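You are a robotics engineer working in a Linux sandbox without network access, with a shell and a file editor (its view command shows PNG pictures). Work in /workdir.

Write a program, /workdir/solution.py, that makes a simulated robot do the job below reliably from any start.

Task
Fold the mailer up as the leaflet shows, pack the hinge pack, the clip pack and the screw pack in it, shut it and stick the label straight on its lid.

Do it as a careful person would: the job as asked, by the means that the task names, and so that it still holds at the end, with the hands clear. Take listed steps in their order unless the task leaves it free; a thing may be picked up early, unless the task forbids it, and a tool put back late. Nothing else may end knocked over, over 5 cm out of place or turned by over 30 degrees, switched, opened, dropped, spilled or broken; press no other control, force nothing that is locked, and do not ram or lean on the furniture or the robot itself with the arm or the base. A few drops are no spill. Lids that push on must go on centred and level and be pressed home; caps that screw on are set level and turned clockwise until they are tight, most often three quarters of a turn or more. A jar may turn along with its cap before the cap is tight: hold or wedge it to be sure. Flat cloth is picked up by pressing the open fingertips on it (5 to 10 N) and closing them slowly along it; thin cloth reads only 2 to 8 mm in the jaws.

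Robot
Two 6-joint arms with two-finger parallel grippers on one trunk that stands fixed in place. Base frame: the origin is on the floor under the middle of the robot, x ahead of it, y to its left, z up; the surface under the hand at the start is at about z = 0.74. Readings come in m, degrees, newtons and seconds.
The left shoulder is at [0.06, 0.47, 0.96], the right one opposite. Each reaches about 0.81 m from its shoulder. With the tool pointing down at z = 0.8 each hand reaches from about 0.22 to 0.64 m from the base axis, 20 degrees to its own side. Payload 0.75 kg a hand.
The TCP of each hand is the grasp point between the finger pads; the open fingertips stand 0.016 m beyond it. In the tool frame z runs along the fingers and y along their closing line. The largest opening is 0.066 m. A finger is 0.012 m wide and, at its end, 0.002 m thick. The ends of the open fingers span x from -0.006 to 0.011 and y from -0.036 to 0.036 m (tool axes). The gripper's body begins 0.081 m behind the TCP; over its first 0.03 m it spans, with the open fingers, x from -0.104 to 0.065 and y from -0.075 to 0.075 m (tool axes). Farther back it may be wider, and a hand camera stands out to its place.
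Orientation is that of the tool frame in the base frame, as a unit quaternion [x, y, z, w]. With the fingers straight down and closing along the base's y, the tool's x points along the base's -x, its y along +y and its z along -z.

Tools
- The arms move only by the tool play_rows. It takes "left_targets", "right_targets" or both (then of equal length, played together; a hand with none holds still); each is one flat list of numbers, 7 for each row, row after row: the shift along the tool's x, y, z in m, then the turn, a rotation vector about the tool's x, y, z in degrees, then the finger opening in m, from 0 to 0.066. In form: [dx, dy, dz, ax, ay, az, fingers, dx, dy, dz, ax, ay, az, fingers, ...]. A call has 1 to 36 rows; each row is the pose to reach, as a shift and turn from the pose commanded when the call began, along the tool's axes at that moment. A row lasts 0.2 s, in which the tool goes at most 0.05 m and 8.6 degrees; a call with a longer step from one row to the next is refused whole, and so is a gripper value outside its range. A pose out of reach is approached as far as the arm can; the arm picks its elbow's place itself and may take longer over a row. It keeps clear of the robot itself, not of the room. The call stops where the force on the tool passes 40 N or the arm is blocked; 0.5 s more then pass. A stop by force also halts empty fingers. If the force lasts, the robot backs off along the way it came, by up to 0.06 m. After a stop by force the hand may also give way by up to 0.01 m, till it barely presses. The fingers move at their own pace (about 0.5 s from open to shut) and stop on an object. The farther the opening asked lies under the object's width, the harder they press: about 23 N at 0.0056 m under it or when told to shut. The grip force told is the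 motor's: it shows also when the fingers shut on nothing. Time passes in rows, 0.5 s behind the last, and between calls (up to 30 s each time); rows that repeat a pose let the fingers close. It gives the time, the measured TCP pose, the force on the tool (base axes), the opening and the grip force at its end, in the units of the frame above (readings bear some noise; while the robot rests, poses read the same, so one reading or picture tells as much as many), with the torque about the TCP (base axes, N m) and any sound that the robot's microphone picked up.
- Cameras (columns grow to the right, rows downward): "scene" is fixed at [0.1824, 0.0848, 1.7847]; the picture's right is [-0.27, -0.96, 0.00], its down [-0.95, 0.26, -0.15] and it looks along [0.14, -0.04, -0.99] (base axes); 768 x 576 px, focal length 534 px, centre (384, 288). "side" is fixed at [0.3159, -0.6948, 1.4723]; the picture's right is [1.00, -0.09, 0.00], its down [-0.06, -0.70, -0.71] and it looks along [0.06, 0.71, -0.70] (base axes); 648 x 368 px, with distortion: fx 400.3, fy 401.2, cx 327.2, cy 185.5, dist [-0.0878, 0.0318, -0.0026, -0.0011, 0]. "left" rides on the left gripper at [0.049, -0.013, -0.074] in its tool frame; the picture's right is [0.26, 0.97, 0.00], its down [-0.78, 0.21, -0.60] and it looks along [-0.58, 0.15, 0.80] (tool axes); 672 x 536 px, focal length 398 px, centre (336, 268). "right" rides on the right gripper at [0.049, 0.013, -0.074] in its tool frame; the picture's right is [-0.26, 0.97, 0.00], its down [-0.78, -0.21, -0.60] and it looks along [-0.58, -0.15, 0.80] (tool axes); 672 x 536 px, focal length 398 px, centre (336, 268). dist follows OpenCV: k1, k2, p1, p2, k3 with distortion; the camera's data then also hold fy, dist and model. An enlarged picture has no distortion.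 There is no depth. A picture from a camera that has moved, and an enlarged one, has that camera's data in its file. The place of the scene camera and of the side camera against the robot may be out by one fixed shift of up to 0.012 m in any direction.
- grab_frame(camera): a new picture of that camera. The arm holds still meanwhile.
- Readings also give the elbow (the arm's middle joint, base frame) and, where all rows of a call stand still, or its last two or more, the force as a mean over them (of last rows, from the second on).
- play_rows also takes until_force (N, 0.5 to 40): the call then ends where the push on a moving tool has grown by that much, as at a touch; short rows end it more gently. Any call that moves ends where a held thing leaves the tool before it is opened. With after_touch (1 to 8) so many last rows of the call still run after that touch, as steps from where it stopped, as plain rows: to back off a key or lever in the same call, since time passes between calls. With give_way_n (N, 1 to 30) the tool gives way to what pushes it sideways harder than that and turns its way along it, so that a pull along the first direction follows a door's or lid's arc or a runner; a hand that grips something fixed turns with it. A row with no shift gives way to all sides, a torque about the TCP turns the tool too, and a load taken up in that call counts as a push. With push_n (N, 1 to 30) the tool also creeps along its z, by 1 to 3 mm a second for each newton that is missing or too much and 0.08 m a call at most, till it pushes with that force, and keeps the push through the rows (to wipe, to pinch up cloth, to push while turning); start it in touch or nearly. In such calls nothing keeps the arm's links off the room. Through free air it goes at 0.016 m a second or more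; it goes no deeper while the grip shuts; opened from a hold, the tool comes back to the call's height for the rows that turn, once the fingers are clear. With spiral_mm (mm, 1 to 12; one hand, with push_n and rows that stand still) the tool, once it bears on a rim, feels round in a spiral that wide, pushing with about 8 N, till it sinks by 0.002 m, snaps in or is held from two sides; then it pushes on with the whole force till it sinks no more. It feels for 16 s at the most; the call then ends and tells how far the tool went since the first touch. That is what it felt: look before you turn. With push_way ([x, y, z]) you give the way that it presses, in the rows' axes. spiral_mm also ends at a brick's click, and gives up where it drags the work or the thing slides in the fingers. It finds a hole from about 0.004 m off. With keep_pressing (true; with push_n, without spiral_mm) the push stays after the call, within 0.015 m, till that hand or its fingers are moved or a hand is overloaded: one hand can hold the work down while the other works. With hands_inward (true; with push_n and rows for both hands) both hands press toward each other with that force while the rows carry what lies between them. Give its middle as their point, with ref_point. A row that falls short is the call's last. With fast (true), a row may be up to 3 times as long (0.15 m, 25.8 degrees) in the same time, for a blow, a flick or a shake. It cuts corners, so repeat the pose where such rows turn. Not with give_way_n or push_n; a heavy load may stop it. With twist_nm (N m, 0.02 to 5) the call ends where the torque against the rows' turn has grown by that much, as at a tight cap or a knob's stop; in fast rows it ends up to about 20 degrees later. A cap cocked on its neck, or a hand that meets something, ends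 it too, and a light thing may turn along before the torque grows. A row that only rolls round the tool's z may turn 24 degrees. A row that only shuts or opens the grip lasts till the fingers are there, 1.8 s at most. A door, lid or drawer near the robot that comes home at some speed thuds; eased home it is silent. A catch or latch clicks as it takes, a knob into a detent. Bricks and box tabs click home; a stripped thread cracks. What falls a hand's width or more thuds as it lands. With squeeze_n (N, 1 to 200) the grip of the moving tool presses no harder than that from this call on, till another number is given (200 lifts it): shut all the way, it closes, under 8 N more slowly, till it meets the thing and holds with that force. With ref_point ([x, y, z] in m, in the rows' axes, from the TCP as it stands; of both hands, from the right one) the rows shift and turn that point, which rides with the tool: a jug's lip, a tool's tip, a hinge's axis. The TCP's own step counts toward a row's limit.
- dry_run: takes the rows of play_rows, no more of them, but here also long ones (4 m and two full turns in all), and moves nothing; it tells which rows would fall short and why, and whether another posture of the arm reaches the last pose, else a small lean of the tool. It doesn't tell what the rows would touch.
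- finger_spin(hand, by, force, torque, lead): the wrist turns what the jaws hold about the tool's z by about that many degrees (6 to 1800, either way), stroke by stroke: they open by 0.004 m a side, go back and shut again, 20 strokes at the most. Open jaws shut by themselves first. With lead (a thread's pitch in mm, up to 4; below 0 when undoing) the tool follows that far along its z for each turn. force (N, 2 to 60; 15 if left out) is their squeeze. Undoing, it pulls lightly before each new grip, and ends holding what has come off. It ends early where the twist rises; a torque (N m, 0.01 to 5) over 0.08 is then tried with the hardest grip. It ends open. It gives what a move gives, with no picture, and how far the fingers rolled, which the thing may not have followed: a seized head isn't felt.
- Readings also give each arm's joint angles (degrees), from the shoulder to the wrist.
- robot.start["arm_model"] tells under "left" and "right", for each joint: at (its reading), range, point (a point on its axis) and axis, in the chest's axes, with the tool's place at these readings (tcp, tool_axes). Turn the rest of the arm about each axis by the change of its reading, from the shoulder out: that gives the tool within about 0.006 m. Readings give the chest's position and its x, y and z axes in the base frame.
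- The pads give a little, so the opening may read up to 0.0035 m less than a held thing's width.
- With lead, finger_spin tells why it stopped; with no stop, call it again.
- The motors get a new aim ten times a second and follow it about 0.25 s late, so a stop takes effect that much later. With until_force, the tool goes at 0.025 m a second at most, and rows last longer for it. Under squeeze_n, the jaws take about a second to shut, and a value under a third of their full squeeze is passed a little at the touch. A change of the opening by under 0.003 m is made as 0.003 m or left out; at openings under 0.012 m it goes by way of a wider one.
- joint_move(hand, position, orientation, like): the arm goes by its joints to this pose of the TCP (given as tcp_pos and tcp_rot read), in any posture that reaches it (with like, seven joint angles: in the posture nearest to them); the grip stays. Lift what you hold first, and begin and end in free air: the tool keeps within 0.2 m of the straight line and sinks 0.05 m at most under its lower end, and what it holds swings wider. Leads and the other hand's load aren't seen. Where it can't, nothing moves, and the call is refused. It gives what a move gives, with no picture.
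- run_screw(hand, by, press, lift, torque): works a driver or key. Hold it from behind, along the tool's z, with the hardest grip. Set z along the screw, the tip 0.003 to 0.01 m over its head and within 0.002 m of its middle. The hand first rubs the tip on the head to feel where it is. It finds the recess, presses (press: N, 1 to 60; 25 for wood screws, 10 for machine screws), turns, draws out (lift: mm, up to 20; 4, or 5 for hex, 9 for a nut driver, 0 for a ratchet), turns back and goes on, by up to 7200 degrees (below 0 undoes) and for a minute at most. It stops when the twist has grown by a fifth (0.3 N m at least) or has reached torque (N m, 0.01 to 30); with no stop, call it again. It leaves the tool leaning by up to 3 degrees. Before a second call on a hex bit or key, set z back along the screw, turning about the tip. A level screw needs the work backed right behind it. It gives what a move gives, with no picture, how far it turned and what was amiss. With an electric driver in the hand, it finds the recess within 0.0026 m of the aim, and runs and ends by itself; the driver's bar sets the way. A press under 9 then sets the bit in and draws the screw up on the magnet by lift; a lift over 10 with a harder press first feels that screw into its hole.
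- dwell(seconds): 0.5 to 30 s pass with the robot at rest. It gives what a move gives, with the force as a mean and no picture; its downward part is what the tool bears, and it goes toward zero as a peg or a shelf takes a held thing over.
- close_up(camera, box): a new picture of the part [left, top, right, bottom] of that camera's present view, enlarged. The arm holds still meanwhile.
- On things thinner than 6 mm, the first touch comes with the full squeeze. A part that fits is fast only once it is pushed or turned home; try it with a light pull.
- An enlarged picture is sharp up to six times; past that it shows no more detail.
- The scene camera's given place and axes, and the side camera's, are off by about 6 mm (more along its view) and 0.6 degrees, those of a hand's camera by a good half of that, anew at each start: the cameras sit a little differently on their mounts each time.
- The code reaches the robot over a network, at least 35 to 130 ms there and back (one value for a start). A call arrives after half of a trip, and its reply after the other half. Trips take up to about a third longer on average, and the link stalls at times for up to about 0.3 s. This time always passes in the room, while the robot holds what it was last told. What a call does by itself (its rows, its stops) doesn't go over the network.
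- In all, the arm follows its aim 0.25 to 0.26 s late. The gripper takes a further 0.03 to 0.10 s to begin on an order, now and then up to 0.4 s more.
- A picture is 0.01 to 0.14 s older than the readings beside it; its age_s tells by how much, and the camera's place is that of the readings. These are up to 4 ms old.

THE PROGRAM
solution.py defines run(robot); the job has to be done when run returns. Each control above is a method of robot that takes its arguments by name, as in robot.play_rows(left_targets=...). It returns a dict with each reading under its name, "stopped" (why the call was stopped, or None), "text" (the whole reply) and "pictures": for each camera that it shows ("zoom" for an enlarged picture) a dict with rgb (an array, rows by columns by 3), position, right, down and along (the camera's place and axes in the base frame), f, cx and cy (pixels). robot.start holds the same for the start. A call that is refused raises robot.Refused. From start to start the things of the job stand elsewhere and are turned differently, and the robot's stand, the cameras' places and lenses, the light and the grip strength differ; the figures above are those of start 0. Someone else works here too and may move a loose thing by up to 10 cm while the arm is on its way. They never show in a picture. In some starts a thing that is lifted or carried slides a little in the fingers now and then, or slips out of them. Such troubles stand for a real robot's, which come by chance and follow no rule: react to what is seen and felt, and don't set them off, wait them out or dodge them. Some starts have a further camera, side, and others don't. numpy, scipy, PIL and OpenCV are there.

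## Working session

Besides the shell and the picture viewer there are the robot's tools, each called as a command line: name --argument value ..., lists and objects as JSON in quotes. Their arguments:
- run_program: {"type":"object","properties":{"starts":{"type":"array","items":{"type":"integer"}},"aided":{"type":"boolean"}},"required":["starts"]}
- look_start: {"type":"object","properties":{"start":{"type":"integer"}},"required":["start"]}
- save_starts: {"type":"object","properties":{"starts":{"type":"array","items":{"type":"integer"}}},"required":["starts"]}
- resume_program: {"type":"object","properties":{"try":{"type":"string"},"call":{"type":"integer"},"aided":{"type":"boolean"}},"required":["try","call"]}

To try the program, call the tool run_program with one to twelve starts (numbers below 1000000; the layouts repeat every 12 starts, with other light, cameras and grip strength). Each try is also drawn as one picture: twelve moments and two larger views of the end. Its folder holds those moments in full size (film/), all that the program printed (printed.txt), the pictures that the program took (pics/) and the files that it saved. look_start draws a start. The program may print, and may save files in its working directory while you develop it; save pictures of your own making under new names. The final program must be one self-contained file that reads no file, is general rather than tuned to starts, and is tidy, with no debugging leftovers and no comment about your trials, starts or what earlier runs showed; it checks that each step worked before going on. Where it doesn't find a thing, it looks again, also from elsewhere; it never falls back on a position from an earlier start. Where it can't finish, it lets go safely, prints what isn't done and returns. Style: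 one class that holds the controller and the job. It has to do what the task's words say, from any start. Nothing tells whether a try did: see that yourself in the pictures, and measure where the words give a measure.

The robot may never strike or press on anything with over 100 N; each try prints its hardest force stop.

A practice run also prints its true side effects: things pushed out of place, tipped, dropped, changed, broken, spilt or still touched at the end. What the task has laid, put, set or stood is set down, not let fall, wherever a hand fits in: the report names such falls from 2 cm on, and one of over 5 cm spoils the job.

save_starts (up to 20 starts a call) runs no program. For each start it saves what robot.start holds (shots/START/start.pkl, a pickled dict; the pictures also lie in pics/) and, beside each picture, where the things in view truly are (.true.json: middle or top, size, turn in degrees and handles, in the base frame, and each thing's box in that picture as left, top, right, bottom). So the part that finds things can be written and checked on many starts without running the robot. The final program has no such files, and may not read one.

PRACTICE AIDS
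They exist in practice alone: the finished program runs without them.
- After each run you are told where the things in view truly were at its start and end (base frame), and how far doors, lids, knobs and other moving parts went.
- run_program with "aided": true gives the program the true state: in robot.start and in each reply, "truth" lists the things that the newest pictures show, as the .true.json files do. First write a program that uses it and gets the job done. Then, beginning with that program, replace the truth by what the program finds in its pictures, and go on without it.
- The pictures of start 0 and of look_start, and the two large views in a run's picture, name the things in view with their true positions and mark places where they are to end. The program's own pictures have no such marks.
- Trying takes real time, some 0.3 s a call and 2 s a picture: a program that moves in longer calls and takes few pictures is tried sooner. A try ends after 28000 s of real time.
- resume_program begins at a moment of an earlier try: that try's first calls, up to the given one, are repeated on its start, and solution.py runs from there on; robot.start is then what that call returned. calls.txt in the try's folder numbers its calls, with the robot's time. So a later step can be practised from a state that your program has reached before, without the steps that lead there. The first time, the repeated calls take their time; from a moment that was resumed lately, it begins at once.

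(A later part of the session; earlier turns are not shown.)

```bash
cd /workdir; cat src/a_head.py src/b_ctl.py
```

```text
"""Fold a roll-end mailer, pack three packs in it, shut it and label it."""
import re
from itertools import product

import cv2
import numpy as np
from scipy.ndimage import map_coordinates
from scipy.optimize import least_squares
from scipy.spatial.transform import Rotation

A = np.array
HANDS = ("left", "right")
SIDE = {"left": -1, "right": 1}     # the end of the mailer (sign of its x) that a hand serves
OTHER = {"left": "right", "right": "left"}

# Lengths are in mm and angles in degrees. The mailer's frame has its origin on the table
# under the middle of the floor, x along the long side and y towards the lid.
TABLE = 740.0
TIP = A([1.5, 0, 16])               # middle of the finger ends, in the tool frame
JOINT_MIN = A([-175, -104, 2, -175, 0, -175.0])
JOINT_MAX = A([175, 70, 178, 175, 126, 175.0])
STIFFNESS = A([43, 265, 227, 10.4, 37, 10.4])   # N m per radian
# How far out an arm may be: its joint zeros, its shoulder, the seat of its fingers and its camera's mount.
ARM_SPREAD = A([1, 0.7, 0.7, 3, 3, 4, 5, 5, 3, 2.5, 2.5, 2.5, 0.4, 0.4, 0.1, 4, 4, 4, 1, 1, 1])
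# A finger: half its width and its thickness at the end, and the slopes of its four faces.
FINGER = (4.92, 2.02, 0.09, 0.425, 0.35, 0.2)
# A hand as boxes, from its fingertips: three stretches of the shut fingers, rail, the two cameras, body.
HAND_BOXES = A([((-10, -9, -20), (8, 9, 0)), ((-20, -20, -50), (14, 20, -20)), ((-30, -36, -97), (20, 36, -50)),
                ((-35, -76, -125), (20, 76, -97)), ((30, -24, -112), (64, 24, -82)), ((-115, -22, -160), (-40, 22, -97)),
                ((-38, -32, -250), (38, 32, -125))])
HAND = np.vstack([np.stack(np.meshgrid(*(np.linspace(a, b, 2 + (b - a) // 20) for a, b in zip(*box))), -1).reshape(-1, 3)
                  for box in HAND_BOXES])
# What stands round the work place: the edge of the robot's stand and the leaflet.
ROOM = A([(180, y, 833) for y in range(-600, 600, 15)]
         + [(615 + 0.45 * z, y, TABLE + z) for y in range(-300, 300, 20) for z in range(0, 260, 20)])
# Azimuth, pitch, roll and place of the right hand for calibration; the left hand mirrors them.
SURVEY = [(230, 80, 0, 160, 140, 70), (200, 50, 0, -40, 100, 110), (110, 60, -120, 180, -20, 150),
          (160, 80, 30, 160, -60, 80), (160, 40, 150, 220, -20, 150), (220, 40, 150, 140, 20, 150),
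          (140, 50, 120, -80, 160, 110), (110, 50, 0, 40, 20, 110)]
UP = A([0, 0, 1.0])
SET = 0.6                           # the share of a fold that a crease keeps when it is held a while
HOME = A([338, -15.0])              # where the middle of the mailer's floor is brought
# Each pack: its strongest colour and by how much at least, its size, and its place on the mailer's floor.
PACKS = {"hinge pack": (2, 0.28, (70, 42, 17), (46, 6)), "clip pack": (1, 0.2, (70, 36, 17), (-49, 6)),
         "screw pack": (0, 0.45, (55, 36, 17), (-3, 6))}
CUBE = A(list(product((-0.5, 0.5), (-0.5, 0.5), (0, 1))))


def turn(axis, angle):
    c, s = np.cos(np.radians(angle)), np.sin(np.radians(angle))
    return A({"x": [[1, 0, 0], [0, c, -s], [0, s, c]], "y": [[c, 0, s], [0, 1, 0], [-s, 0, c]],
              "z": [[c, -s, 0], [s, c, 0], [0, 0, 1]]}[axis])


def rotation(vector):
    return Rotation.from_rotvec(vector, degrees=True).as_matrix()


def rotvec(matrix):
    return Rotation.from_matrix(matrix).as_rotvec(degrees=True)


def norm(v):
    return np.linalg.norm(v, axis=-1)


def unit(v):
    return v / (norm(v)[..., None] + 1e-9)


def wrap(angle, period=360):
    return (angle + period / 2) % period - period / 2


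def chain(hand, q):
    """Joint axes, joint points, fingertip place and tool axes for six joint angles."""
    m = SIDE[hand]
    shoulder = A([60, -470.0 * m, 960])
    r0 = turn("z", m * q[0])
    r1 = r0 @ turn("y", q[1])
    r2 = r1 @ turn("y", q[2])
    r3 = r2 @ turn("z", m * q[3])
    tool = r3 @ turn("y", q[4]) @ turn("z", m * q[5])
    elbow = shoulder + r1 @ A([60, 0, 300.0])
    wrist = elbow + 300 * r2[:, 2]
    axes = A([[0, 0, m], r0[:, 1], r0[:, 1], m * r2[:, 2], r3[:, 1], m * tool[:, 2]])
    return axes, A([shoulder, shoulder, elbow, wrist, wrist, wrist]), wrist + tool @ (TIP + [0, 0, 200]), tool


def forward(hand, q):
    return chain(hand, q)[2:]


def inverse(hand, place, tool):
    """The joint angles that put the fingertips there, with the elbow up and the wrist bent down, or None."""
    m = SIDE[hand]
    w = place - tool @ (TIP + [0, 0, 200]) - [60, -470.0 * m, 960]
    upper, out = np.hypot(60, 300), np.hypot(w[0], w[1])
    c = (w @ w - upper ** 2 - 300 ** 2) / (600 * upper)
    if abs(c) > 1:
        return None
    bend, kink = np.arccos(c), np.arctan2(60, 300)
    lean = np.arctan2(out, w[2]) - np.arctan2(300 * np.sin(bend), upper + 300 * np.cos(bend))
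    q0, q1, q2 = np.degrees([np.arctan2(w[1], w[0]), lean - kink, bend + kink])
    r = (turn("z", q0) @ turn("y", q1 + q2)).T @ tool
    q3, q4, q5 = np.degrees([np.arctan2(r[1, 2], r[0, 2]), np.arccos(np.clip(r[2, 2], -1, 1)), np.arctan2(r[2, 1], -r[2, 0])])
    q = A([m * q0, q1, q2, m * q3, q4, m * q5])
    return q if (q >= JOINT_MIN).all() and (q <= JOINT_MAX).all() else None


def yielding(hand, q, force):
    """Per joint: how far it yields to gravity and to the tool's push, and its friction band."""
    axes, points, tip, tool = chain(hand, q)
    shoulder, elbow, wrist = points[1:4]
    masses = [(1, 0.8, shoulder + 0.7 * (elbow - shoulder)), (2, 0.55, elbow + 0.6 * (wrist - elbow)),
              (4, 0.15, wrist + 45 * tool[:, 2]), (5, 0.59, wrist + tool @ A([-27, 0, 111]))]
    load = np.zeros(6)
    for last, mass, centre in masses:
        load[:last + 1] += (axes * np.cross(centre - points, [0, 0, -0.00981 * mass])).sum(1)[:last + 1]
    push = (axes * np.cross(tip - points, force / 1000)).sum(1)
    sag = A([0, 0.175, 0.183, 0.35, 0.22, 0]) * load
    band = A([0.27, 0.155, 0.122, 0.17, 0.17, 0.29]) + A([0, 0.091, 0.112, 0, 0, 0]) * abs(load)
    return sag - np.degrees(push / STIFFNESS), band


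def pointing(azimuth, pitch, roll=0):
    """Tool axes that point at that azimuth and so far below level; at roll 0 the jaws close level."""
    return turn("z", azimuth) @ turn("y", 90 + pitch) @ turn("z", roll)


def clearance(points, place, tool, opening=0):
    """How far a hand in this pose stays from the nearest of these points."""
    points = (points - place) @ tool
    wider = np.outer([1, 1, 1, 0, 0, 0, 0], [0, opening / 2, 0])
    beyond = np.maximum(HAND_BOXES[:, 0] - wider - points[:, None], points[:, None] - HAND_BOXES[:, 1] - wider)
    return norm(beyond.clip(0)).min()


def posed(hand, place, azimuth, pitch, roll=0):
    """A place and tool axes given for the right hand, mirrored if it is the left one."""
    m = SIDE[hand]
    return A(place, float) * [m, 1, 1], pointing(90 + m * (azimuth - 90), pitch, m * roll)


# The die-cut blank: half its outline, and the slots in its floor.
HALF = [(0, -98), (6, -99.5), (10, -104), (11.5, -109), (95.5, -109), (95.5, -107.3), (119.5, -105.5),
        (145, -91.5), (145, -60.5), (140.5, -56.5), (98, -56.5), (98, -54), (104, -55.3), (153.3, -55.3),
        (153.3, -51.8), (160.5, -51.5), (212.7, -48.5), (212.7, -39), (215.7, -36.5), (215.7, -20),
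        (212.7, -17.5), (212.7, 17.5), (215.7, 20), (215.7, 36.5), (212.7, 39), (212.7, 48.5), (160.5, 51.5),
        (153.3, 51.8), (153.3, 55.3), (104, 55.3), (98, 54), (98, 56.5), (140.5, 56.5), (145, 60.5), (145, 91.5),
        (119.5, 105.5), (95.5, 107.3), (95.5, 109), (87.5, 109), (87.5, 111), (99, 114), (108, 120.5),
        (116.5, 130), (126, 143), (132.7, 155), (132.7, 190.5), (87.5, 206), (87.5, 213), (82, 213), (82, 238),
        (80.5, 246), (75.5, 253.5), (68.5, 258.5), (60, 260.5), (0, 260.5)]
OUTLINE = A(HALF + [(-x, y) for x, y in HALF[-2:0:-1]])
SLOTS = [A([(x - 2.2, y - 11), (x - 2.2, y + 11), (x + 2.2, y + 11), (x + 2.2, y - 11)])
         for x in (-91.3, 91.3) for y in (-28, 28)]


# The panels of the right half: parent, a point of the crease, the way outward from it, and the outline.
SHAPES = {
    "floor": (None, (0, 0), (0, 0), [(98, -54), (98, 54)]),
    "front": ("floor", (0, -54), (0, -1), [(0, -98), (6, -99.5), (11.5, -109), (95.5, -109), (95.5, -54)]),
    "back": ("floor", (0, 54), (0, 1), [(95.5, 54), (95.5, 109)]),
    "lid": ("back", (0, 109), (0, 1), [(87.5, 109), (87.5, 213)]),
    "tuck": ("lid", (0, 213), (0, 1), [(82, 213), (82, 238), (80.5, 246), (75.5, 253.5), (68.5, 258.5), (60, 260.5)]),
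    "front ear": ("front", (95.5, 0), (1, 0), [(95.5, -107.3), (119.5, -105.5), (145, -91.5), (145, -60.5),
                                               (140.5, -56.5), (95.5, -56.5)]),
    "back ear": ("back", (95.5, 0), (1, 0), [(95.5, 56.5), (140.5, 56.5), (145, 60.5), (145, 91.5), (119.5, 105.5),
                                             (95.5, 107.3)]),
    "wing": ("lid", (87.5, 0), (1, 0), [(87.5, 111), (99, 114), (108, 120.5), (116.5, 130), (126, 143), (132.7, 155),
                                        (132.7, 190.5), (87.5, 206)]),
    "outer": ("floor", (98, 0), (1, 0), [(98, -55), (153.3, -55.3), (153.3, 55.3), (98, 55)]),
    "top": ("outer", (153.3, 0), (1, 0), [(153.3, -51.8), (160.3, -51.5), (160.3, 51.5), (153.3, 51.8)]),
    "inner": ("top", (160.3, 0), (1, 0), [(160.3, -51.5), (212.7, -48.5), (212.7, 48.5), (160.3, 51.5)]),
}


def flat_panels():
    """Each panel's parent, hinge point, way outward and outline; side panels go by (name, side)."""
    found = {}
    for name, (parent, point, outward, outline) in SHAPES.items():
        for side in ((-1, 1) if outward[0] else (0,)):
            key, flip = ((name, side), [side, 1]) if side else (name, [1, 1])
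            shape = A(outline) * flip if side else np.vstack([outline, A(outline)[::-1] * [-1, 1]])
            found[key] = (parent if parent in found else (parent, side), np.r_[A(point) * flip, 1.5], A(outward) * flip, shape)
    return found


PANELS = flat_panels()
# The cut edges of each panel, as pairs of points in the middle of the card's thickness.
CUTS = {key: A([[(*a, 1.5), (*b, 1.5)] for a, b in zip(shape, np.roll(shape, -1, 0))
                if norm(b - a) > 4 and cv2.pointPolygonTest(OUTLINE.astype(np.float32), tuple((a + b) / 2), True) < 1.5]).reshape(-1, 2, 3)
        for key, (*_, shape) in PANELS.items()}


def dots(shape, pitch):
    """Points that cover a polygon."""
    low, high = shape.min(0), shape.max(0)
    grid = product(*(np.linspace(a, b, 2 + int((b - a) / pitch)) for a, b in zip(low, high)))
    return A([*shape, *(p for p in grid if cv2.pointPolygonTest(shape.astype(np.float32), p, True) > -1)])


DOTS = {key: dots(shape, 12) for key, (*_, shape) in PANELS.items()}
# Points round each panel: the panel's number, the place on the flat blank and the way along the rim.
RIM_PANEL, RIM, RIM_ALONG = map(A, zip(*(
    (k, [*point, 1.5], [*unit(b - a), 0]) for k, (*_, shape) in enumerate(PANELS.values())
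    for a, b in zip(shape, np.roll(shape, -1, 0)) for point in np.linspace(a, b, 1 + round(norm(b - a) / 5))[1:-1])))


def panels(folds):
    """Axes, shift and flat outline of each panel for these crease angles."""
    found = {}
    for key, (parent, hinge, outward, shape) in PANELS.items():
        axes, shift = found.get(parent, (np.eye(3), np.zeros(3)))[:2]
        fold = turn("y", -outward[0] * folds.get(key, 0)) if outward[0] else turn("x", outward[1] * folds.get(key, 0))
        found[key] = (axes @ fold, shift + axes @ (hinge - fold @ hinge), shape)
    return found


def spot(folds, panel, x, y, z=1.5):
    """Where a point of the flat blank comes to lie."""
    axes, shift, _ = panels(folds)[panel]
    return axes @ [x, y, z] + shift


# Strokes of the right hand that fold a panel; the left hand mirrors them. Each row: the crease's angle; the
# point that the finger touches, as on the flat blank; azimuth, pitch and roll of the hand; its opening; its push.
PAGE = [(0, 104, 180, 9.7, 180, 36, 90, 66, 0), (10, 104.5, 179, 16, 173, 24, 72, 66, 0.8),
        (20, 105, 178, 18.5, 171, 16, 60, 66, 1.1), (50, 105, 178, 18.5, 172, 16, 35, 66, 1.1),
        (90, 105, 178, 18.5, 168, 16, 10, 66, 1.1)]
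BACK = [(40, 80, 185, 3, 187, 8, 45, 0, 1), (70, 80, 185, 5, 200, 10, 30, 0, 1), (90, 80, 185, 5, 205, 15, 20, 0, 1),
        (130, 80, 185, 6, 203, 35, 0, 0, 1), (170, 80, 185, 7, 198, 55, 0, 0, 1)]
BACK_LOW = [(70, 70, 122, -3, 207, 27, 40, 0, 1.7), (95, 70, 122, -2.5, 217, 33, 40, 0, 1.7),
            (125, 70, 122, -2, 226, 36, 40, 0, 1.7), (152, 70, 122, -1.5, 226, 38, 40, 0, 1.9)]
FRONT = [(20, -25, -97, -14.5, 135, 76, 135, 66, 2.3), (50, -25, -92, -7, 135, 76, 135, 66, 2.3),
         (75, -25, -91, 0, 135, 76, 135, 66, 2.8), (90, -25, -92, 0, 132, 72, 126, 66, 3.2),
         (125, -25, -93, 0, 130, 64, 112, 66, 3.2), (160, -25, -94, 0, 130, 62, 106, 66, 3.4)]
EARS = {"front ear": [(0, 133, -81, -3, 178, 42, 120, 0, 0.9), (45, 133, -81, -2.5, 170, 41, 120, 0, 0.9),
                      (90, 133, -81, -2.5, 169, 40, 112, 0, 0.9), (120, 133, -81, -2.5, 175, 41, 100, 0, 0.9),
                      (150, 133, -81, -2.5, 184, 42, 110, 0, 0.9)],
        "back ear": [(0, 133, 81, -3, 202, 47, 100, 0, 0.9), (45, 133, 81, -2.5, 188, 40, 100, 0, 0.9),
                     (90, 133, 81, -2.5, 172, 39, 80, 0, 0.9), (150, 133, 81, -2.5, 157, 39, 80, 0, 0.9)]}
WING = [(0, 122, 160, -3, 208, 22, -90, 0, 1.8), (30, 122, 160, -2.5, 200, 22, -90, 0, 1.8),
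        (90, 122, 160, -2.5, 180, 22, -90, 0, 1.8), (145, 122, 160, -2.5, 160, 22, -90, 0, 1.8),
        (170, 122, 160, -2.5, 149, 22, -90, 0, 1.8)]
NUDGE = {"back": BACK_LOW, "front": [(0, 76, -100, -3, 90, 75, 0, 0, 0.6)]}
# Strokes that fold a side, in the plane across its creases. Each row: x and z of the finger that works; pitch
# and opening of the hand; the push along x and z. RAISE works with the lower finger and ROLL with the upper one.
RAISE = [(216, 45, 80, 66, 0, 0), (216, 7, 80, 66, 0, 0), (203, 8, 80, 66, -0.8, 0), (196, 19, 80, 66, -1.5, 0.3),
         (186, 30, 80, 66, -1.5, 0.3), (162, 59, 78, 66, -1.2, 0.1), (131, 81, 72, 50, -1.1, -0.1),
         (95, 88, 69, 40, -1, -0.5), (66, 81, 69, 36, -1, -1), (58, 66, 69, 36, -0.7, -1.6), (57, 52, 69, 36, -0.3, -1.7)]
ROLL = [(152, 100, 69, 46, 0, 0), (140, 67, 69, 46, 0, 0), (128, 67, 69, 46, -0.5, 0), (105, 72, 69, 46, -1.2, -0.3),
        (80, 69, 69, 46, -1.2, -0.8), (56, 65, 69, 46, -2.5, -1), (63, 57, 76, 37, -2.5, -2.5), (69, 51, 82, 30, -2.5, -4),
        (70, 44, 86, 29, -2, -4), (70, 30, 88, 29, -1.5, -4), (70, 12, 89, 29, -0.5, -4), (71, 12, 89, 28, 0, 0)]
PINCH = [(x, 12, 89, opening, 0, 0) for x, opening in ((78, 21), (83, 16), (87, 12), (89, 9), (89, 6))]
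# The stroke that shuts the lid, with the far finger on the lid and the near one on the tuck flap. Each row: the
# lid's angle; y of the far finger, as on the flat blank; pitch and opening of the hand; the push along y and z.
TIP_LID = [(-7, 198, 97, 66, 0, 0), (15, 198, 97, 66, -1.3, -0.4), (40, 198, 97, 66, -1, -1.2), (60, 198, 95, 66, -0.7, -2),
           (80, 198, 90, 66, -0.3, -3)]
< truncated lines 260-261 >
....5, -3), (60, 178, 63, 43, 0.5, -3),
        (66, 177, 60, 43, 0.5, -4), (72, 177, 69, 40, 0.3, -6), (78, 177, 80, 40, 0, -7), (81, 177, 82, 58, 0, -5),
        (90, 177, 82, 58, 0, -14)]


def blank_edges():
    """Points on the blank's plain edges, their outward normals, and which of them belong to slots."""
    points, normals, slot = [], [], []
    for k, polygon in enumerate([OUTLINE] + SLOTS):
        for a, b in zip(polygon, np.roll(polygon, -1, 0)):
            length, (x, y) = norm(b - a), abs(a + b) / 2
            if length < 8 or x > 214 or (97 < x < 146 and 53 < y < 58):
                continue
            t = (b - a) / length
            for u in np.linspace(2, length - 2, max(2, int(length / 4))):
                points.append([*(a + t * u), 3])
                normals.append([t[1], -t[0], 0])
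                slot.append(k > 0)
    return A(points), A(normals), A(slot)


EDGE, EDGE_OUT, EDGE_SLOT = blank_edges()


class View:
    """A picture with its pinhole camera: axes (right, down, along as columns) and place."""

    def __init__(self, picture):
        self.rgb = picture["rgb"]
        self.f, self.centre = picture["f"], A([picture["cx"], picture["cy"]])
        u, _, v = np.linalg.svd(np.c_[picture["right"], picture["down"], picture["along"]])
        self.axes, self.place = u @ v, 1000 * A(picture["position"], float)
        self.soft = cv2.GaussianBlur(self.rgb.astype(np.float32), (0, 0), 0.7)

    def pixel(self, points):
        q = (points - self.place) @ self.axes
        return self.centre + self.f * q[..., :2] / np.maximum(q[..., 2:], 1.0)

    def point(self, pixels, height):
        """Where the rays through these pixels meet a level plane."""
        ray = np.concatenate([(pixels - self.centre) / self.f, np.ones_like(pixels[..., :1])], -1) @ self.axes.T
        return self.place + ray * (height - self.place[2]) / ray[..., 2:]

    def holds(self, pixels, margin=4):
        return ((pixels > margin) & (pixels < A(self.rgb.shape[1::-1]) - margin)).all(-1)

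    def edges(self, image, points, along, outward, reach, hidden=None, ridge=False):
        """Seeks the sharpest fall of `image` across each edge point, or its ridge, within `reach` pixels.

        Gives the pixels found, the edge normals in the picture and the size of the fall."""
        at = self.pixel(points)
        t = self.pixel(points + along) - at
        n = np.c_[t[:, 1], -t[:, 0]] / (norm(t)[:, None] + 1e-9)
        n *= np.sign(((self.pixel(points + outward) - at) * n).sum(1))[:, None]
        steps = np.arange(-reach - 2, reach + 2.01, 0.5)
        where = (at[:, None] + n[:, None] * steps[:, None] - 0.5).transpose(2, 0, 1)[::-1]
        value = map_coordinates(image, where, order=1, mode="nearest")
        fall, steps = value[:, 2:-2] if ridge else value[:, :-4] - value[:, 4:], steps[2:-2]
        if hidden is not None:
            fall *= map_coordinates(hidden, where, order=0, mode="nearest")[:, 2:-2] == 0
        j = np.argmax(fall[:, 1:-1] * (1 - 0.3 * (steps[1:-1] / (reach + 1)) ** 2), 1) + 1
        before, peak, after = (fall[np.arange(len(j)), j + k] for k in (-1, 0, 1))
        shift = steps[j] + 0.5 * np.clip((before - after) / (2 * (before - 2 * peak + after) - 1e-9), -1, 1)
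        return at + n * shift[:, None], n, peak * (self.holds(at) & (abs(shift) < reach))


class Trouble(Exception):
    """A step could not be done."""


class Job:
    # ------------------------------------------------------------------ the arms
    def __init__(self, robot):
        self.robot, self.now = robot, robot.start
        self.table = TABLE
        self.origin, self.yaw = A([350, 0, TABLE]), -90.0       # the mailer's frame
        self.zero = {h: np.zeros(6) for h in HANDS}             # true less read joint angles
        self.mount = {h: np.zeros(6) for h in HANDS}            # true less told place of a hand camera
        self.scene_fix = np.zeros(6)
        self.shift = {h: np.zeros(3) for h in HANDS}            # true less told place of a shoulder
        self.wrist = {h: np.zeros(6) for h in HANDS}            # true less told seat of the fingers
        self.folds = dict.fromkeys(list(PANELS)[1:], 0.0)       # the angle of each crease
        self.room = ROOM                                        # points on other things, in the base frame
        self.grip = {h: 66.0 for h in HANDS}
        self.sent, self.goal, self.way, self.trim, self.push = {}, {}, {}, {}, {}
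        self.adrift = set()                                     # hands whose command is not exactly known
        for h in HANDS:
            self.rest(h)
        self.scene = View(robot.start["pictures"]["scene"])

    def call(self, name, **arguments):
        reply = getattr(self.robot, name)(**arguments)
        if "left_tcp_pos" in reply:
            self.now = reply
        return reply

    def reading(self, h):
        tool = Rotation.from_quat(self.now[h + "_tcp_rot"]).as_matrix()
        return 1000 * A(self.now[h + "_tcp_pos"]) + tool @ TIP, tool

    def joints(self, h):
        """The joint angles as read, refined by the finer reading of the tool's pose."""
        coarse = np.delete(A(self.now[h + "_joint angles"], float), 2)
        fine = inverse(h, *self.reading(h))
        return fine if fine is not None and abs(fine - coarse).max() < 1 else coarse

    def opening(self, h):
        return 1000 * self.now[h + "_opening"]

    def rest(self, h):
        """Takes the arm's present pose as its command, as the robot does after a stop."""
        self.sent[h], self.goal[h] = self.reading(h), self.joints(h)
        self.way[h], self.trim[h], self.push[h] = np.zeros(6), np.zeros(6), np.zeros(3)
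        self.adrift.add(h)

    def anchor(self, h):
        """Rows are relative; in free air, this gives the hand the command that it is thought to have."""
        place, tool = self.sent[h]
        self.call("joint_move", hand=h, position=((place - tool @ TIP) / 1000).tolist(),
                  orientation=Rotation.from_matrix(tool).as_quat().tolist(), like=np.insert(self.goal[h], 2, 0).tolist())
        self.adrift.discard(h)

    def world(self, place):
        return self.origin + A(place, float) @ turn("z", self.yaw).T

    def local(self, place):
        return (A(place, float) - self.origin) @ turn("z", self.yaw)

    def true_pose(self, h, q):
        place, tool = forward(h, q + self.zero[h])
        return place + self.shift[h] + tool @ self.wrist[h][:3], tool @ rotation(self.wrist[h][3:])

    def pose_at(self, h, q):
        place, tool = self.true_pose(h, q)
        return self.local(place), turn("z", -self.yaw) @ tool

    def pose(self, h):
        """Where the fingertips truly are, in the mailer's frame."""
        return self.pose_at(h, self.joints(h))

    def aim(self, h):
        return self.pose_at(h, self.goal[h])

    def lag(self, h):
        return self.pose(h)[0] - self.aim(h)[0]

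    def solve(self, h, place, tool):
        tool = turn("z", self.yaw) @ tool @ rotation(-self.wrist[h][3:])
        q = inverse(h, self.world(place) - self.shift[h] - tool @ self.wrist[h][:3], tool)
        return None if q is None else q - self.zero[h]

    def easy(self, h, place, tool):
        """Whether a pose lies well within reach, with the wrist bent enough to be steered."""
        q = self.solve(h, place, tool)
        return q is not None and q[2] > 34 and q[4] > 24

    def path(self, h, stops, step=30, swing=6.5):
        """Rows (joints, opening, push) through stops of (place, tool axes, opening, push); None keeps one."""
        rows = []
        last = [*self.aim(h), self.grip[h], self.push[h]]
        for stop in stops:
            stop = list(stop) + [None] * 4
            new = [a if b is None else A(b, float) for a, b in zip(last, stop)]
            spin = rotvec(last[1].T @ new[1])
            n = int(np.ceil(max(1, norm(new[0] - last[0]) / step, norm(spin) / swing, norm(new[3] - last[3]) / 4) - 1e-3))
            for u in np.arange(1, n + 1) / n:
                place = last[0] + u * (new[0] - last[0])
                q = self.solve(h, place, last[1] @ rotation(u * spin))
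                if q is None:
                    raise Trouble(f"the {h} hand cannot reach {np.round(self.world(place))}")
                rows.append((q, float(new[2]), last[3] + u * (new[3] - last[3])))
            last = new
        return rows

    @staticmethod
    def sweep(h, q0, q1):
        """Joint angles, row by row, of a quick move through free air."""
        places, tools = zip(*(forward(h, q) for q in np.linspace(q0, q1, 11)))
        pace = max(norm(np.diff(places, axis=0)).max() / 72,
                   max(norm(rotvec(a.T @ b)) for a, b in zip(tools, tools[1:])) / 17)
        n = int(np.ceil(10 * pace)) + 1
        return [q0 + u * (q1 - q0) for u in (np.r_[0.5, np.arange(1.5, n - 1), n - 1] / (n - 1) if n > 1 else [1])]

    def obstacles(self, h):
        """Points on all that a hand has to keep clear of."""
        card = np.vstack([DOTS[key] @ axes[:, :2].T + shift + 1.5 * axes[:, 2]
                          for key, (axes, shift, _) in panels(self.folds).items()])
        place, tool = self.aim(OTHER[h])
        return np.vstack([card[card[:, 2] > 6], place + HAND @ tool.T, self.local(self.room)])

    def route(self, h, place, tool, grip=None):
        """Rows that take the arm by its joints to a pose, with a detour where the direct way is not clear."""
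        grip = self.grip[h] if grip is None else grip
        start, goal, points = self.goal[h], self.solve(h, place, tool), self.obstacles(h)
        if goal is None:
            raise Trouble(f"the {h} hand cannot reach {np.round(self.world(place))}")

        def near(q):
            place, tool = self.pose_at(h, q)
            ways = [(0, 0, 70), (0, -50, 90), (90 * SIDE[h], -30, 60), -90 * tool[:, 2], (0, -40, 170), (120 * SIDE[h], -60, 150)]
            return [q] + [v for v in (self.solve(h, place + way, tool) for way in ways) if v is not None]

        def risk(q0, q1):
            count = 2 + int(abs(q1 - q0).max() / 3)
            poses = [self.pose_at(h, q) for q in np.linspace(q0, q1, count)[1:-1]]
            return sum(max(0, 22 - min(clearance(points, *pose, max(grip, self.grip[h])), pose[0][2] + 5)) ** 2 / 20
                       for pose in poses) + abs(q1 - q0).max() / 30

        legs = [(start, goal)]
        if risk(start, goal) > abs(goal - start).max() / 30 + 3:
            outs, ins = ([(risk(q, v), v) for v in near(q)] for q in (start, goal))
            (_, out), (_, into) = min(product(outs, ins), key=lambda p: p[0][0] + p[1][0] + risk(p[0][1], p[1][1]))
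            legs = [(a, b) for a, b in ((start, out), (out, into), (into, goal)) if a is not b]
        rows = [q for a, b in legs for q in [*self.sweep(h, a, b), b]][:-1]
        return [(q, grip, np.zeros(3)) for q in rows]

    def play(self, plans, ways=None, resume=6, **options):
        """Plays rows for one hand or both, with each joint's sag and friction made up for."""
        count = max(map(len, plans.values()))
        for first in range(0, count, 36):
            targets = {}
            for h, plan in plans.items():
                origin, axes = self.sent[h]
                origin, targets[h + "_targets"] = origin - axes @ TIP, []
                for k in range(first, min(first + 36, count)):
                    q, self.grip[h], self.push[h] = plan[min(k, len(plan) - 1)]
                    self.way[h] = ways[h] if ways else np.clip(self.way[h] + (q - self.goal[h]) / 0.1, -1, 1)
                    self.goal[h] = q
                    sag, band = yielding(h, q, turn("z", self.yaw) @ self.push[h])
                    place, tool = self.sent[h] = forward(h, q - sag + band * self.way[h] + self.trim[h])
                    shift = (place - tool @ TIP - origin) @ axes / 1000
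                    targets[h + "_targets"] += [*map(float, shift), *map(float, rotvec(axes.T @ tool)),
                                                float(np.clip(self.grip[h] / 1000, 0, 0.066))]
            reply = self.call("play_rows", **targets, **options)
            if "held thing" in (reply["stopped"] or "") and resume:
                # Card that yields between the fingers is taken for a thing that slips: go on from there.
                done = first + int(re.search(r"row (\d+)", reply["stopped"])[1]) - 1
                print('   at stop', done, count, [(self.pose(h)[0].round(1), self.pose_at(h, p[min(done, len(p) - 1)][0])[0].round(1)) for h, p in plans.items()])
                self.sent, self.adrift = {h: self.reading(h) for h in HANDS}, set(HANDS)
                rest = {h: plans.get(h, [])[done:] or [(self.goal[h], self.grip[h], self.push[h])] for h in HANDS}
                return self.play(rest, resume=resume - 1, **options)
            astray = any(norm(self.lag(h)) > 35 + 5 * norm(self.push[h][:2]) for h in plans)
            if reply["stopped"] or "out of reach" in reply["text"] or astray:
                for h in HANDS if reply["stopped"] else plans:
                    self.rest(h)
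                raise Trouble(reply["stopped"] or "a hand fell short of its way")

    def go(self, h, *stops, step=30, swing=6.5, **options):
        """Takes a hand through stops. If the other holds the mailer down, it takes up the sideways push."""
        plans, other = {h: self.path(h, stops, step, swing)}, OTHER[h]
        if self.push[other][2] < -10:
            plans[other] = [(self.goal[other], self.grip[other], self.push[other] + 0.8 * (self.push[h] - push) * [1, 1, 0])
                            for *_, push in plans[h]]
        self.play(plans, **options)

    def fly(self, **poses):
        """Takes hands through free air to (place, tool axes[, opening])."""
        for h in poses:
            self.trim[h] = np.zeros(6)
        self.play({h: self.route(h, *pose) for h, pose in poses.items()}, fast=True)
        for h in self.adrift & set(poses):
            self.anchor(h)

    def settle(self, *hands, within=0.8, tries=4):
        """Trims the command of hands in free air till they stand where they should."""
        for _ in range(tries):
            plans, ways = {}, {}
            for h in (h for h in hands if norm(self.lag(h)) > within):
                error = self.goal[h] - self.joints(h)
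                error *= abs(error) > [0.04, 0.04, 0.05, 0.1, 0.1, 0.3]
                back = (error != 0) & (error * self.way[h] <= 0)
                self.trim[h] = self.trim[h] + np.clip(np.where(back, 0.5, 1) * error, -1, 1)
                plans[h], ways[h] = [(self.goal[h], self.grip[h], self.push[h])], np.where(back, np.sign(error), self.way[h])
            if not plans:
                break
            self.play(plans, ways)

    def park(self, *hands):
        """Takes hands up and aside, out of the scene camera's way."""
        self.fly(**{h: (self.local([300, -400 * SIDE[h], self.table + 230]),
                        pointing(55 * SIDE[h] - self.yaw, 75)) for h in hands})
```

```bash
cd /workdir; sed -n 252,266p src/a_head.py; cat src/c_see.py src/d_place.py src/g_shut.py dev/e30.py
```

```text
ROLL = [(152, 100, 69, 46, 0, 0), (140, 67, 69, 46, 0, 0), (128, 67, 69, 46, -0.5, 0), (105, 72, 69, 46, -1.2, -0.3),
        (80, 69, 69, 46, -1.2, -0.8), (56, 65, 69, 46, -2.5, -1), (63, 57, 76, 37, -2.5, -2.5), (69, 51, 82, 30, -2.5, -4),
        (70, 44, 86, 29, -2, -4), (70, 30, 88, 29, -1.5, -4), (70, 12, 89, 29, -0.5, -4), (71, 12, 89, 28, 0, 0)]
PINCH = [(x, 12, 89, opening, 0, 0) for x, opening in ((78, 21), (83, 16), (87, 12), (89, 9), (89, 6))]
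# The stroke that shuts the lid, with the far finger on the lid and the near one on the tuck flap. Each row: the
# lid's angle; y of the far finger, as on the flat blank; pitch and opening of the hand; the push along y and z.
TIP_LID = [(-7, 198, 97, 66, 0, 0), (15, 198, 97, 66, -1.3, -0.4), (40, 198, 97, 66, -1, -1.2), (60, 198, 95, 66, -0.7, -2),
           (80, 198, 90, 66, -0.3, -3)]
SHUT = [(60, 198, 95, 66, -0.3, -0.6), (38, 200, 97, 66, 0, 0), (32, 186, 99, 66, 0, 0), (47, 179, 99, 66, -0.3, -1),
        (52, 179, 92, 55, 0, -2), (53, 179, 80, 48, 0.3, -2.5), (54, 178, 68, 43, 0.5, -3), (60, 178, 63, 43, 0.5, -3),
        (66, 177, 60, 43, 0.5, -4), (72, 177, 69, 40, 0.3, -6), (78, 177, 80, 40, 0, -7), (81, 177, 82, 58, 0, -5),
        (90, 177, 82, 58, 0, -14)]


def blank_edges():
    # ------------------------------------------------------------------ seeing the folded mailer
    def placed(self, state):
        """Axes, shift and flat outline of each panel in the base frame."""
        frame, origin = turn("z", state["yaw"]), A([state["x"], state["y"], self.table])
        return {key: (frame @ axes, origin + frame @ shift, shape) for key, (axes, shift, shape) in panels(state).items()}

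    def sketch(self, view, state):
        """The mailer as a view from above would show it: 1 on its faces and 2 on cut edges that face up."""
        image, parts = np.zeros(view.rgb.shape[:2], np.uint8), []
        for key, (axes, shift, shape) in self.placed(state).items():
            face = shape @ axes[:, :2].T + shift
            cuts = CUTS[key] @ axes.T + shift
            along = cuts[:, 1] - cuts[:, 0]
            upward = np.cross(along, axes[:, 2]) / norm(along)[:, None]
            upward *= np.sign(((cuts[:, 0] - face.mean(0)) * upward).sum(1))[:, None]
            parts.append((face[:, 2].max(), [face, face + 3 * axes[:, 2]], cuts[upward[:, 2] > 0.6]))
        for _, faces, cuts in sorted(parts, key=lambda part: part[0]):
            for face in np.round(16 * view.pixel(A(faces)) - 8).astype(np.int32):
                cv2.fillPoly(image, [face], 1, shift=4)
            cv2.polylines(image, np.round(16 * view.pixel(cuts) - 8).astype(np.int32), False, 2, 2, shift=4)
        return image

    def evidence(self, view):
        """Per pixel, what speaks for a face of the card, and what for the dashes of a cut edge."""
        red, blue = view.soft[..., 0], view.soft[..., 2]
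        warmth, rough = (red - blue) / (red + blue + 10), self.cardness(view.soft) > 0.5
        card, table = np.median(warmth[rough]), np.median(warmth[~rough])
        face = np.clip(((warmth - table) / (card - table) - 0.68) / 0.3, -0.5, 0.5) * rough - 0.5 * ~rough
        grey = view.soft.mean(2)
        dashes = np.sqrt(cv2.cornerMinEigenVal(grey, 5).clip(0)) / (cv2.blur(grey, (7, 7)) + 25)
        return face, cv2.GaussianBlur(dashes, (0, 0), 1.2) * rough / 0.012

    def refine(self, view, state, expected, spread):
        """Draws the mailer's outline and cut edges onto those in the view."""
        face, dashes = self.evidence(view)
        keys = list(state)

        def rim(values, offset=0):
            axes, shift, _ = zip(*self.placed(dict(zip(keys, values))).values())
            axes, shift = A(axes)[RIM_PANEL], A(shift)[RIM_PANEL]
            return (axes @ (RIM + offset * UP)[..., None])[..., 0] + shift, (axes @ RIM_ALONG[..., None])[..., 0], axes[..., 2]

        def misfit(values):
            error = ((view.pixel(rim(values, offset)[0]) - at) * normal).sum(1)[good]
            return np.r_[np.arcsinh(error / leeway) / 2, (values - [expected[k] for k in keys]) / [spread[k] for k in keys]]

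        values = A([state[key] for key in keys])
        for reach in (9, 5, 3):
            image, (points, along, thick) = self.sketch(view, dict(zip(keys, values))), rim(values)
            across = unit(np.cross(along, points - view.place))
            drawn = [map_coordinates(image, view.pixel(points + k * across).T[::-1] - 0.5, order=0) for k in (-2.8, 0, 2.8)]
            outward = across * np.where(drawn[2] == 0, 1, -1)[:, None]
            cut, outline = drawn[1] == 2, (drawn[0] == 0) != (drawn[2] == 0)
            offset = (~cut * 1.5 * np.sign((thick * outward).sum(1)))[:, None]
            edge = view.edges(view.soft[..., 0] - view.soft[..., 2], rim(values, offset)[0], along, outward, reach)
            ridge = view.edges(dashes, points, along, outward, reach, ridge=True)
            at, normal, leeway = np.where(cut[:, None], ridge[0], edge[0]), edge[1], reach / 4
            good = np.where(cut, ridge[2] > 1.5, outline & (edge[2] > 8))
            values = least_squares(misfit, values, max_nfev=5).x
        return dict(zip(keys, values))

    def fit(self, view, doubtful=()):
        """Fits the mailer's frame and creases to a view; the doubtful creases may be at any angle."""
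        face, dashes = self.evidence(view)
        cut, area = np.maximum(face, 0) + np.minimum(dashes, 2.5) - 0.8, (norm(self.origin - view.place) / view.f) ** 2
        creases = {**dict.fromkeys(list(PANELS)[1:], 0.0), **self.folds}
        state = expected = {"x": self.origin[0], "y": self.origin[1], "yaw": self.yaw, **creases}
        spread = {**dict.fromkeys(creases, 1.5), "front": 6, "back": 6, **dict.fromkeys([*doubtful, "x", "y", "yaw"], 30)}

        def score(state):
            image = self.sketch(view, state)
            strain = sum(4 * abs(state[key] - angle) / spread[key] for key, angle in creases.items())
            return area * (face[image == 1].sum() + cut[image == 2].sum()) - strain

        best = score(state)
        for step in (8, 4, 4, 2):
            for key in ["x", "y", "yaw", *(key for key in creases if spread[key] > 2)]:
                values = np.arange(0, 125, 2.0) if key in doubtful else state[key] + A([-step, step]) / (1 + (key == "yaw"))
                for trial in ({**state, key: value} for value in values):
                    best, state = max((best, state), (score(trial), trial), key=lambda pair: pair[0])
        state = self.refine(view, state, expected, spread)
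        image = self.sketch(view, state)
        self.origin, self.yaw = A([state.pop("x"), state.pop("y"), self.table]), state.pop("yaw")
        self.folds = {key: state[key] if spread[key] > 2 else angle for key, angle in creases.items()}
        return face[image == 1].mean() + 0.5

    def look(self, *doubtful):
        """Takes the hands away and measures the mailer anew."""
        self.park(*HANDS)
        view = self.scene_view(self.world([0, 40, 30]), 600)
        self.fit(view, doubtful)
        return view


    # ------------------------------------------------------------------ placing the blank
    def press(self, force=14, inward=0, **poses):
        """Comes down on (place, tool axes[, opening]) and keeps pressing there."""
        self.fly(**{h: (p[0] + [0, 0, 30], p[1], p[2] if len(p) > 2 else 0) for h, p in poses.items()})
        self.play({h: self.path(h, [(p[0] + [0, 0, 8],)], 13) for h, p in poses.items()})
        self.settle(*poses)
        self.play({h: self.path(h, [(p[0],), (None, None, None, inward - force * UP)]) for h, p in poses.items()})
        for _ in range(5):
            sunk = {h: self.lag(h)[2] for h in poses if self.lag(h)[2] < -2.5}
            if not sunk:
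                return
            self.play({h: self.path(h, [(self.aim(h)[0] + [0, 0, depth],)]) for h, depth in sunk.items()})
        raise Trouble("a hand finds nothing to press on")

    def release(self, *hands, up=30):
        """Takes the push off and lifts the hands."""
        self.play({h: self.path(h, [(None, None, None, [0, 0, 0]), (self.aim(h)[0] + [0, 0, up],)], 15) for h in hands})

    def fingertip_for(self, h, track):
        """The steepest tool axes with which a hand can follow these places over the table, or None."""
        if self.world(track)[:, 0].min() < 270:
            return None
        tools = (pointing(55 * SIDE[h] - self.yaw, pitch, 30 * SIDE[h]) for pitch in (85, 72, 60))
        return next((tool for tool in tools if all(self.easy(h, place, tool) for place in track)), None)

    def plan_drag(self):
        """Tracks and tool axes for two fingertips that drag the flat blank a stretch towards its home."""
        middle, rest = A([0, 62, 0.0]), wrap(-90 - self.yaw)
        spots = A([(x, y, 3) for x in range(-200, 201, 20) for y in range(-90, 241, 20)
                   if cv2.pointPolygonTest(OUTLINE.astype(np.float32), (x, y), True) > 16])
        for most, farthest in ((65, 150), (45, 150), (30, 100), (15, 80), (0, 50)):
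            angle = np.clip(rest, -most, most)
            goal = [*HOME, 0] + turn("z", -90) @ middle - [55 * min(1, abs(rest - angle) / 20), 0, -self.table]
            shift = self.local(goal) - middle
            shift *= min(1, farthest / (norm(shift) + 1e-6))
            tracks = np.stack([middle + u * shift + (spots - middle) @ turn("z", u * angle).T for u in np.linspace(0, 1, 5)], 1)
            options = [[(track, tool) for track in tracks for tool in [self.fingertip_for(h, track)] if tool is not None]
                       for h in HANDS]
            pairs = sorted(product(*options), key=lambda pair: (
                abs(norm(pair[0][0][0] - pair[1][0][0]) - 240) + 0.5 * norm(pair[0][0][0] + pair[1][0][0] - 2 * middle)
                + 400 * (pair[0][1][2, 2] + pair[1][1][2, 2])))
            for (left, left_tool), (right, right_tool) in pairs:
                if (self.world(left) - self.world(right))[:, 1].min() > 110 and all(
                        clearance(a + HAND @ left_tool.T, b, right_tool) > 32 for a, b in zip(left, right)):
                    return {"left": (left, left_tool), "right": (right, right_tool)}
        raise Trouble("the blank is out of reach")

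    def drag(self, tracks, force=12):
        """Presses fingertips on the card and slides it along their tracks."""
        self.press(force, **{h: (track[0], tool) for h, (track, tool) in tracks.items()})
        count = int(max(norm(np.diff(track, axis=0)).max() for track, _ in tracks.values()) / 10) + 1
        plans = {}
        for h, (track, _) in tracks.items():
            track = track - track[0] + self.aim(h)[0]
            places = np.vstack([np.linspace(a, b, count + 1)[1:] for a, b in zip(track, track[1:])])
            ways = np.repeat(np.diff(track, axis=0), count, 0)
            pushes = 0.3 * force * ways / (norm(ways)[:, None] + 2) - [0, 0, force]
            plans[h] = self.path(h, [(place, None, None, push) for place, push in zip(places, pushes)])
        self.play(plans)
        self.release(*tracks)

    def bring(self, x, y):
        """Slides the mailer by its floor till it lies square at that place before the robot."""
        shift, angle = self.local([x, y, self.table]), wrap(-90 - self.yaw)
        h = "left" if self.origin[1] + y > 30 else "right"
        place, tool = posed(h, (15, -12, 3), 150, 84, -120)
        self.drag({h: (A([u * shift + turn("z", u * angle) @ place for u in (0, 0.5, 1)]), tool)})
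        self.origin, self.yaw = self.world(shift), -90.0

    def at_home(self):
        return norm(self.origin[:2] - HOME) < 9 and abs(wrap(self.yaw + 90)) < 3

    def get_ready(self):
        """Calibrates hands and cameras on the flat blank and brings it before the robot, lid away."""
        self.park(*HANDS)
        self.find_blank()
        for _ in range(5):
            before, at_home = self.world(OUTLINE @ np.eye(2, 3)), self.at_home()
            views = self.survey()
            view = self.find_blank()
            if norm(self.world(OUTLINE @ np.eye(2, 3)) - before).max() > 3:
                continue
            good = self.calibrate(views)
            self.fix_scene(view)
            if good and at_home:
                return
            for _ in range(10):
                if self.at_home():
                    break
                self.drag(self.plan_drag())
                self.park(*HANDS)
                self.find_blank()
        raise Trouble("the blank could not be placed and measured")

    # ------------------------------------------------------------------ the lid
    def hold_wall(self, h):
        """Holds the tray down by the top of its side wall, clear of the lid's way."""
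        self.press(20, inward=[-1.5 * SIDE[h], 0, 0], **{h: posed(h, (92, -24, 59), 180, 41, -90)})

    def crease_wing(self, h, angle):
        """Pushes a wing over while the other hand, astride the front wall, presses on the floor."""
        holder, stops = OTHER[h], []
        for y, z, pitch in ((-62, 85, 72), (-61, 28, 75), (-65, 13, 86), (-66, 3, 90)):
            place, tool = posed(holder, (0, y, z), 90, pitch, 82)
            stops.append((place, turn("y", 7 * SIDE[holder]) @ tool, 56))
        self.fly(**{holder: stops[0]})
        self.settle(holder, within=3)
        self.go(holder, *stops[1:3], step=15)
        self.settle(holder, within=1.5)
        self.go(holder, stops[3], (None, None, None, -22 * UP), step=6)
        self.ang('held')
        self.push_over(h, ("wing", SIDE[h]), WING, angle, 14, 7)
        self.go(holder, (None, None, None, 0 * UP), *stops[2::-1], step=15)

    def crease_tuck(self, h, angle):
        """Clamps the tuck flap by its corner and turns it about its crease."""
        def stop(angle, opening, back=0):
            axes, shift, _ = panels({**self.folds, "tuck": angle})["tuck"]
            place, tool = posed(h, (52, 238, 1.5), 208, 0, -90)
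            return axes @ (place - back * tool[:, 2]) + shift, axes @ tool, opening

        start, rest = self.folds["tuck"], SET * angle
        self.fly(**{h: stop(start, 36, 60)})
        self.go(h, stop(start, 36), step=20)
        self.settle(h, within=1.5)
        self.go(h, stop(start, 0), (None,), squeeze_n=12)
        self.ang('clamped')
        self.go(h, *[(*stop(a, 0), [0, 0.8, 0]) for a in np.linspace(start, angle, 20)[1:]])
        self.call("dwell", seconds=4)
        self.snap('tuck', at=(0, 30, 120))
        self.go(h, *[(*stop(a, 0), 0 * UP) for a in np.linspace(angle, rest, 8)[1:]])
        self.go(h, stop(rest, 26), (None,), stop(rest, 26, 60))
        self.folds["tuck"] = rest

    def shut_stops(self, h, keys):
        stops = []
        for lid, y, pitch, opening, push_y, push_z in keys:
            tool = turn("y", 14 * SIDE[h]) @ pointing(90, pitch, -90 * SIDE[h])
            far = spot({"back": 91, "lid": lid - 1}, "lid", -8 * SIDE[h], y, 0)
            stops.append((far - opening / 2 * tool[:, 1] * np.sign(tool[1, 1]), tool, opening, A([0, push_y, push_z])))
        return stops

    def shut_lid(self, h):
        """Tips the lid forward, pinches the tuck flap in as it nears the front wall and presses the lid home."""
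        stops = self.shut_stops(h)
        self.fly(**{h: (stops[0][0] + 55 * UP, *stops[0][1:3])})
        self.go(h, stops[0], step=20)
        for stop in stops[1:]:
            self.go(h, stop, step=6, squeeze_n=12)
            self.ang()
        self.call("dwell", seconds=8)
        self.snap('shut')
        self.release(h, up=50)
def main(robot):
    j=load(robot,'wingR','070'); s=self=j; h='left'
    j.hold_wall('right'); j.trace=1
    stops = self.shut_stops(h,TIP_LID)
    self.fly(**{h: (stops[0][0] + 55 * UP, *stops[0][1:3])})
    self.go(h, stops[0], step=20)
    for k,stop in enumerate(stops[1:]):
        self.go(h, stop, step=8); j.ang()
    self.call("dwell", seconds=8); j.ang()
    stops = self.shut_stops(h,SHUT)
    self.go(h,*stops[:3],step=12); j.ang('rest'); j.check('tipped')
    self.go(h,*stops[3:9],step=5,squeeze_n=20); j.snap('in',cams=('left',))
    self.go(h,*stops[9:11],step=5); j.snap('in2',cams=('left',))
    self.go(h,*stops[11:],step=5); j.ang()
    self.call("dwell", seconds=8)
    self.snap('shut')
    self.release(h, up=50); j.ang('let go')
    r=j.robot.dry_run(left_targets=[0,0,0.5,0,0,0,0.05]); print(r.keys(), r['text'])
    j.trace=0; j.release('right',up=40); j.folds.update(lid=90,tuck=88)
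    j.look(); j.snap('end',cams=('side',)); j.check('shut')
```

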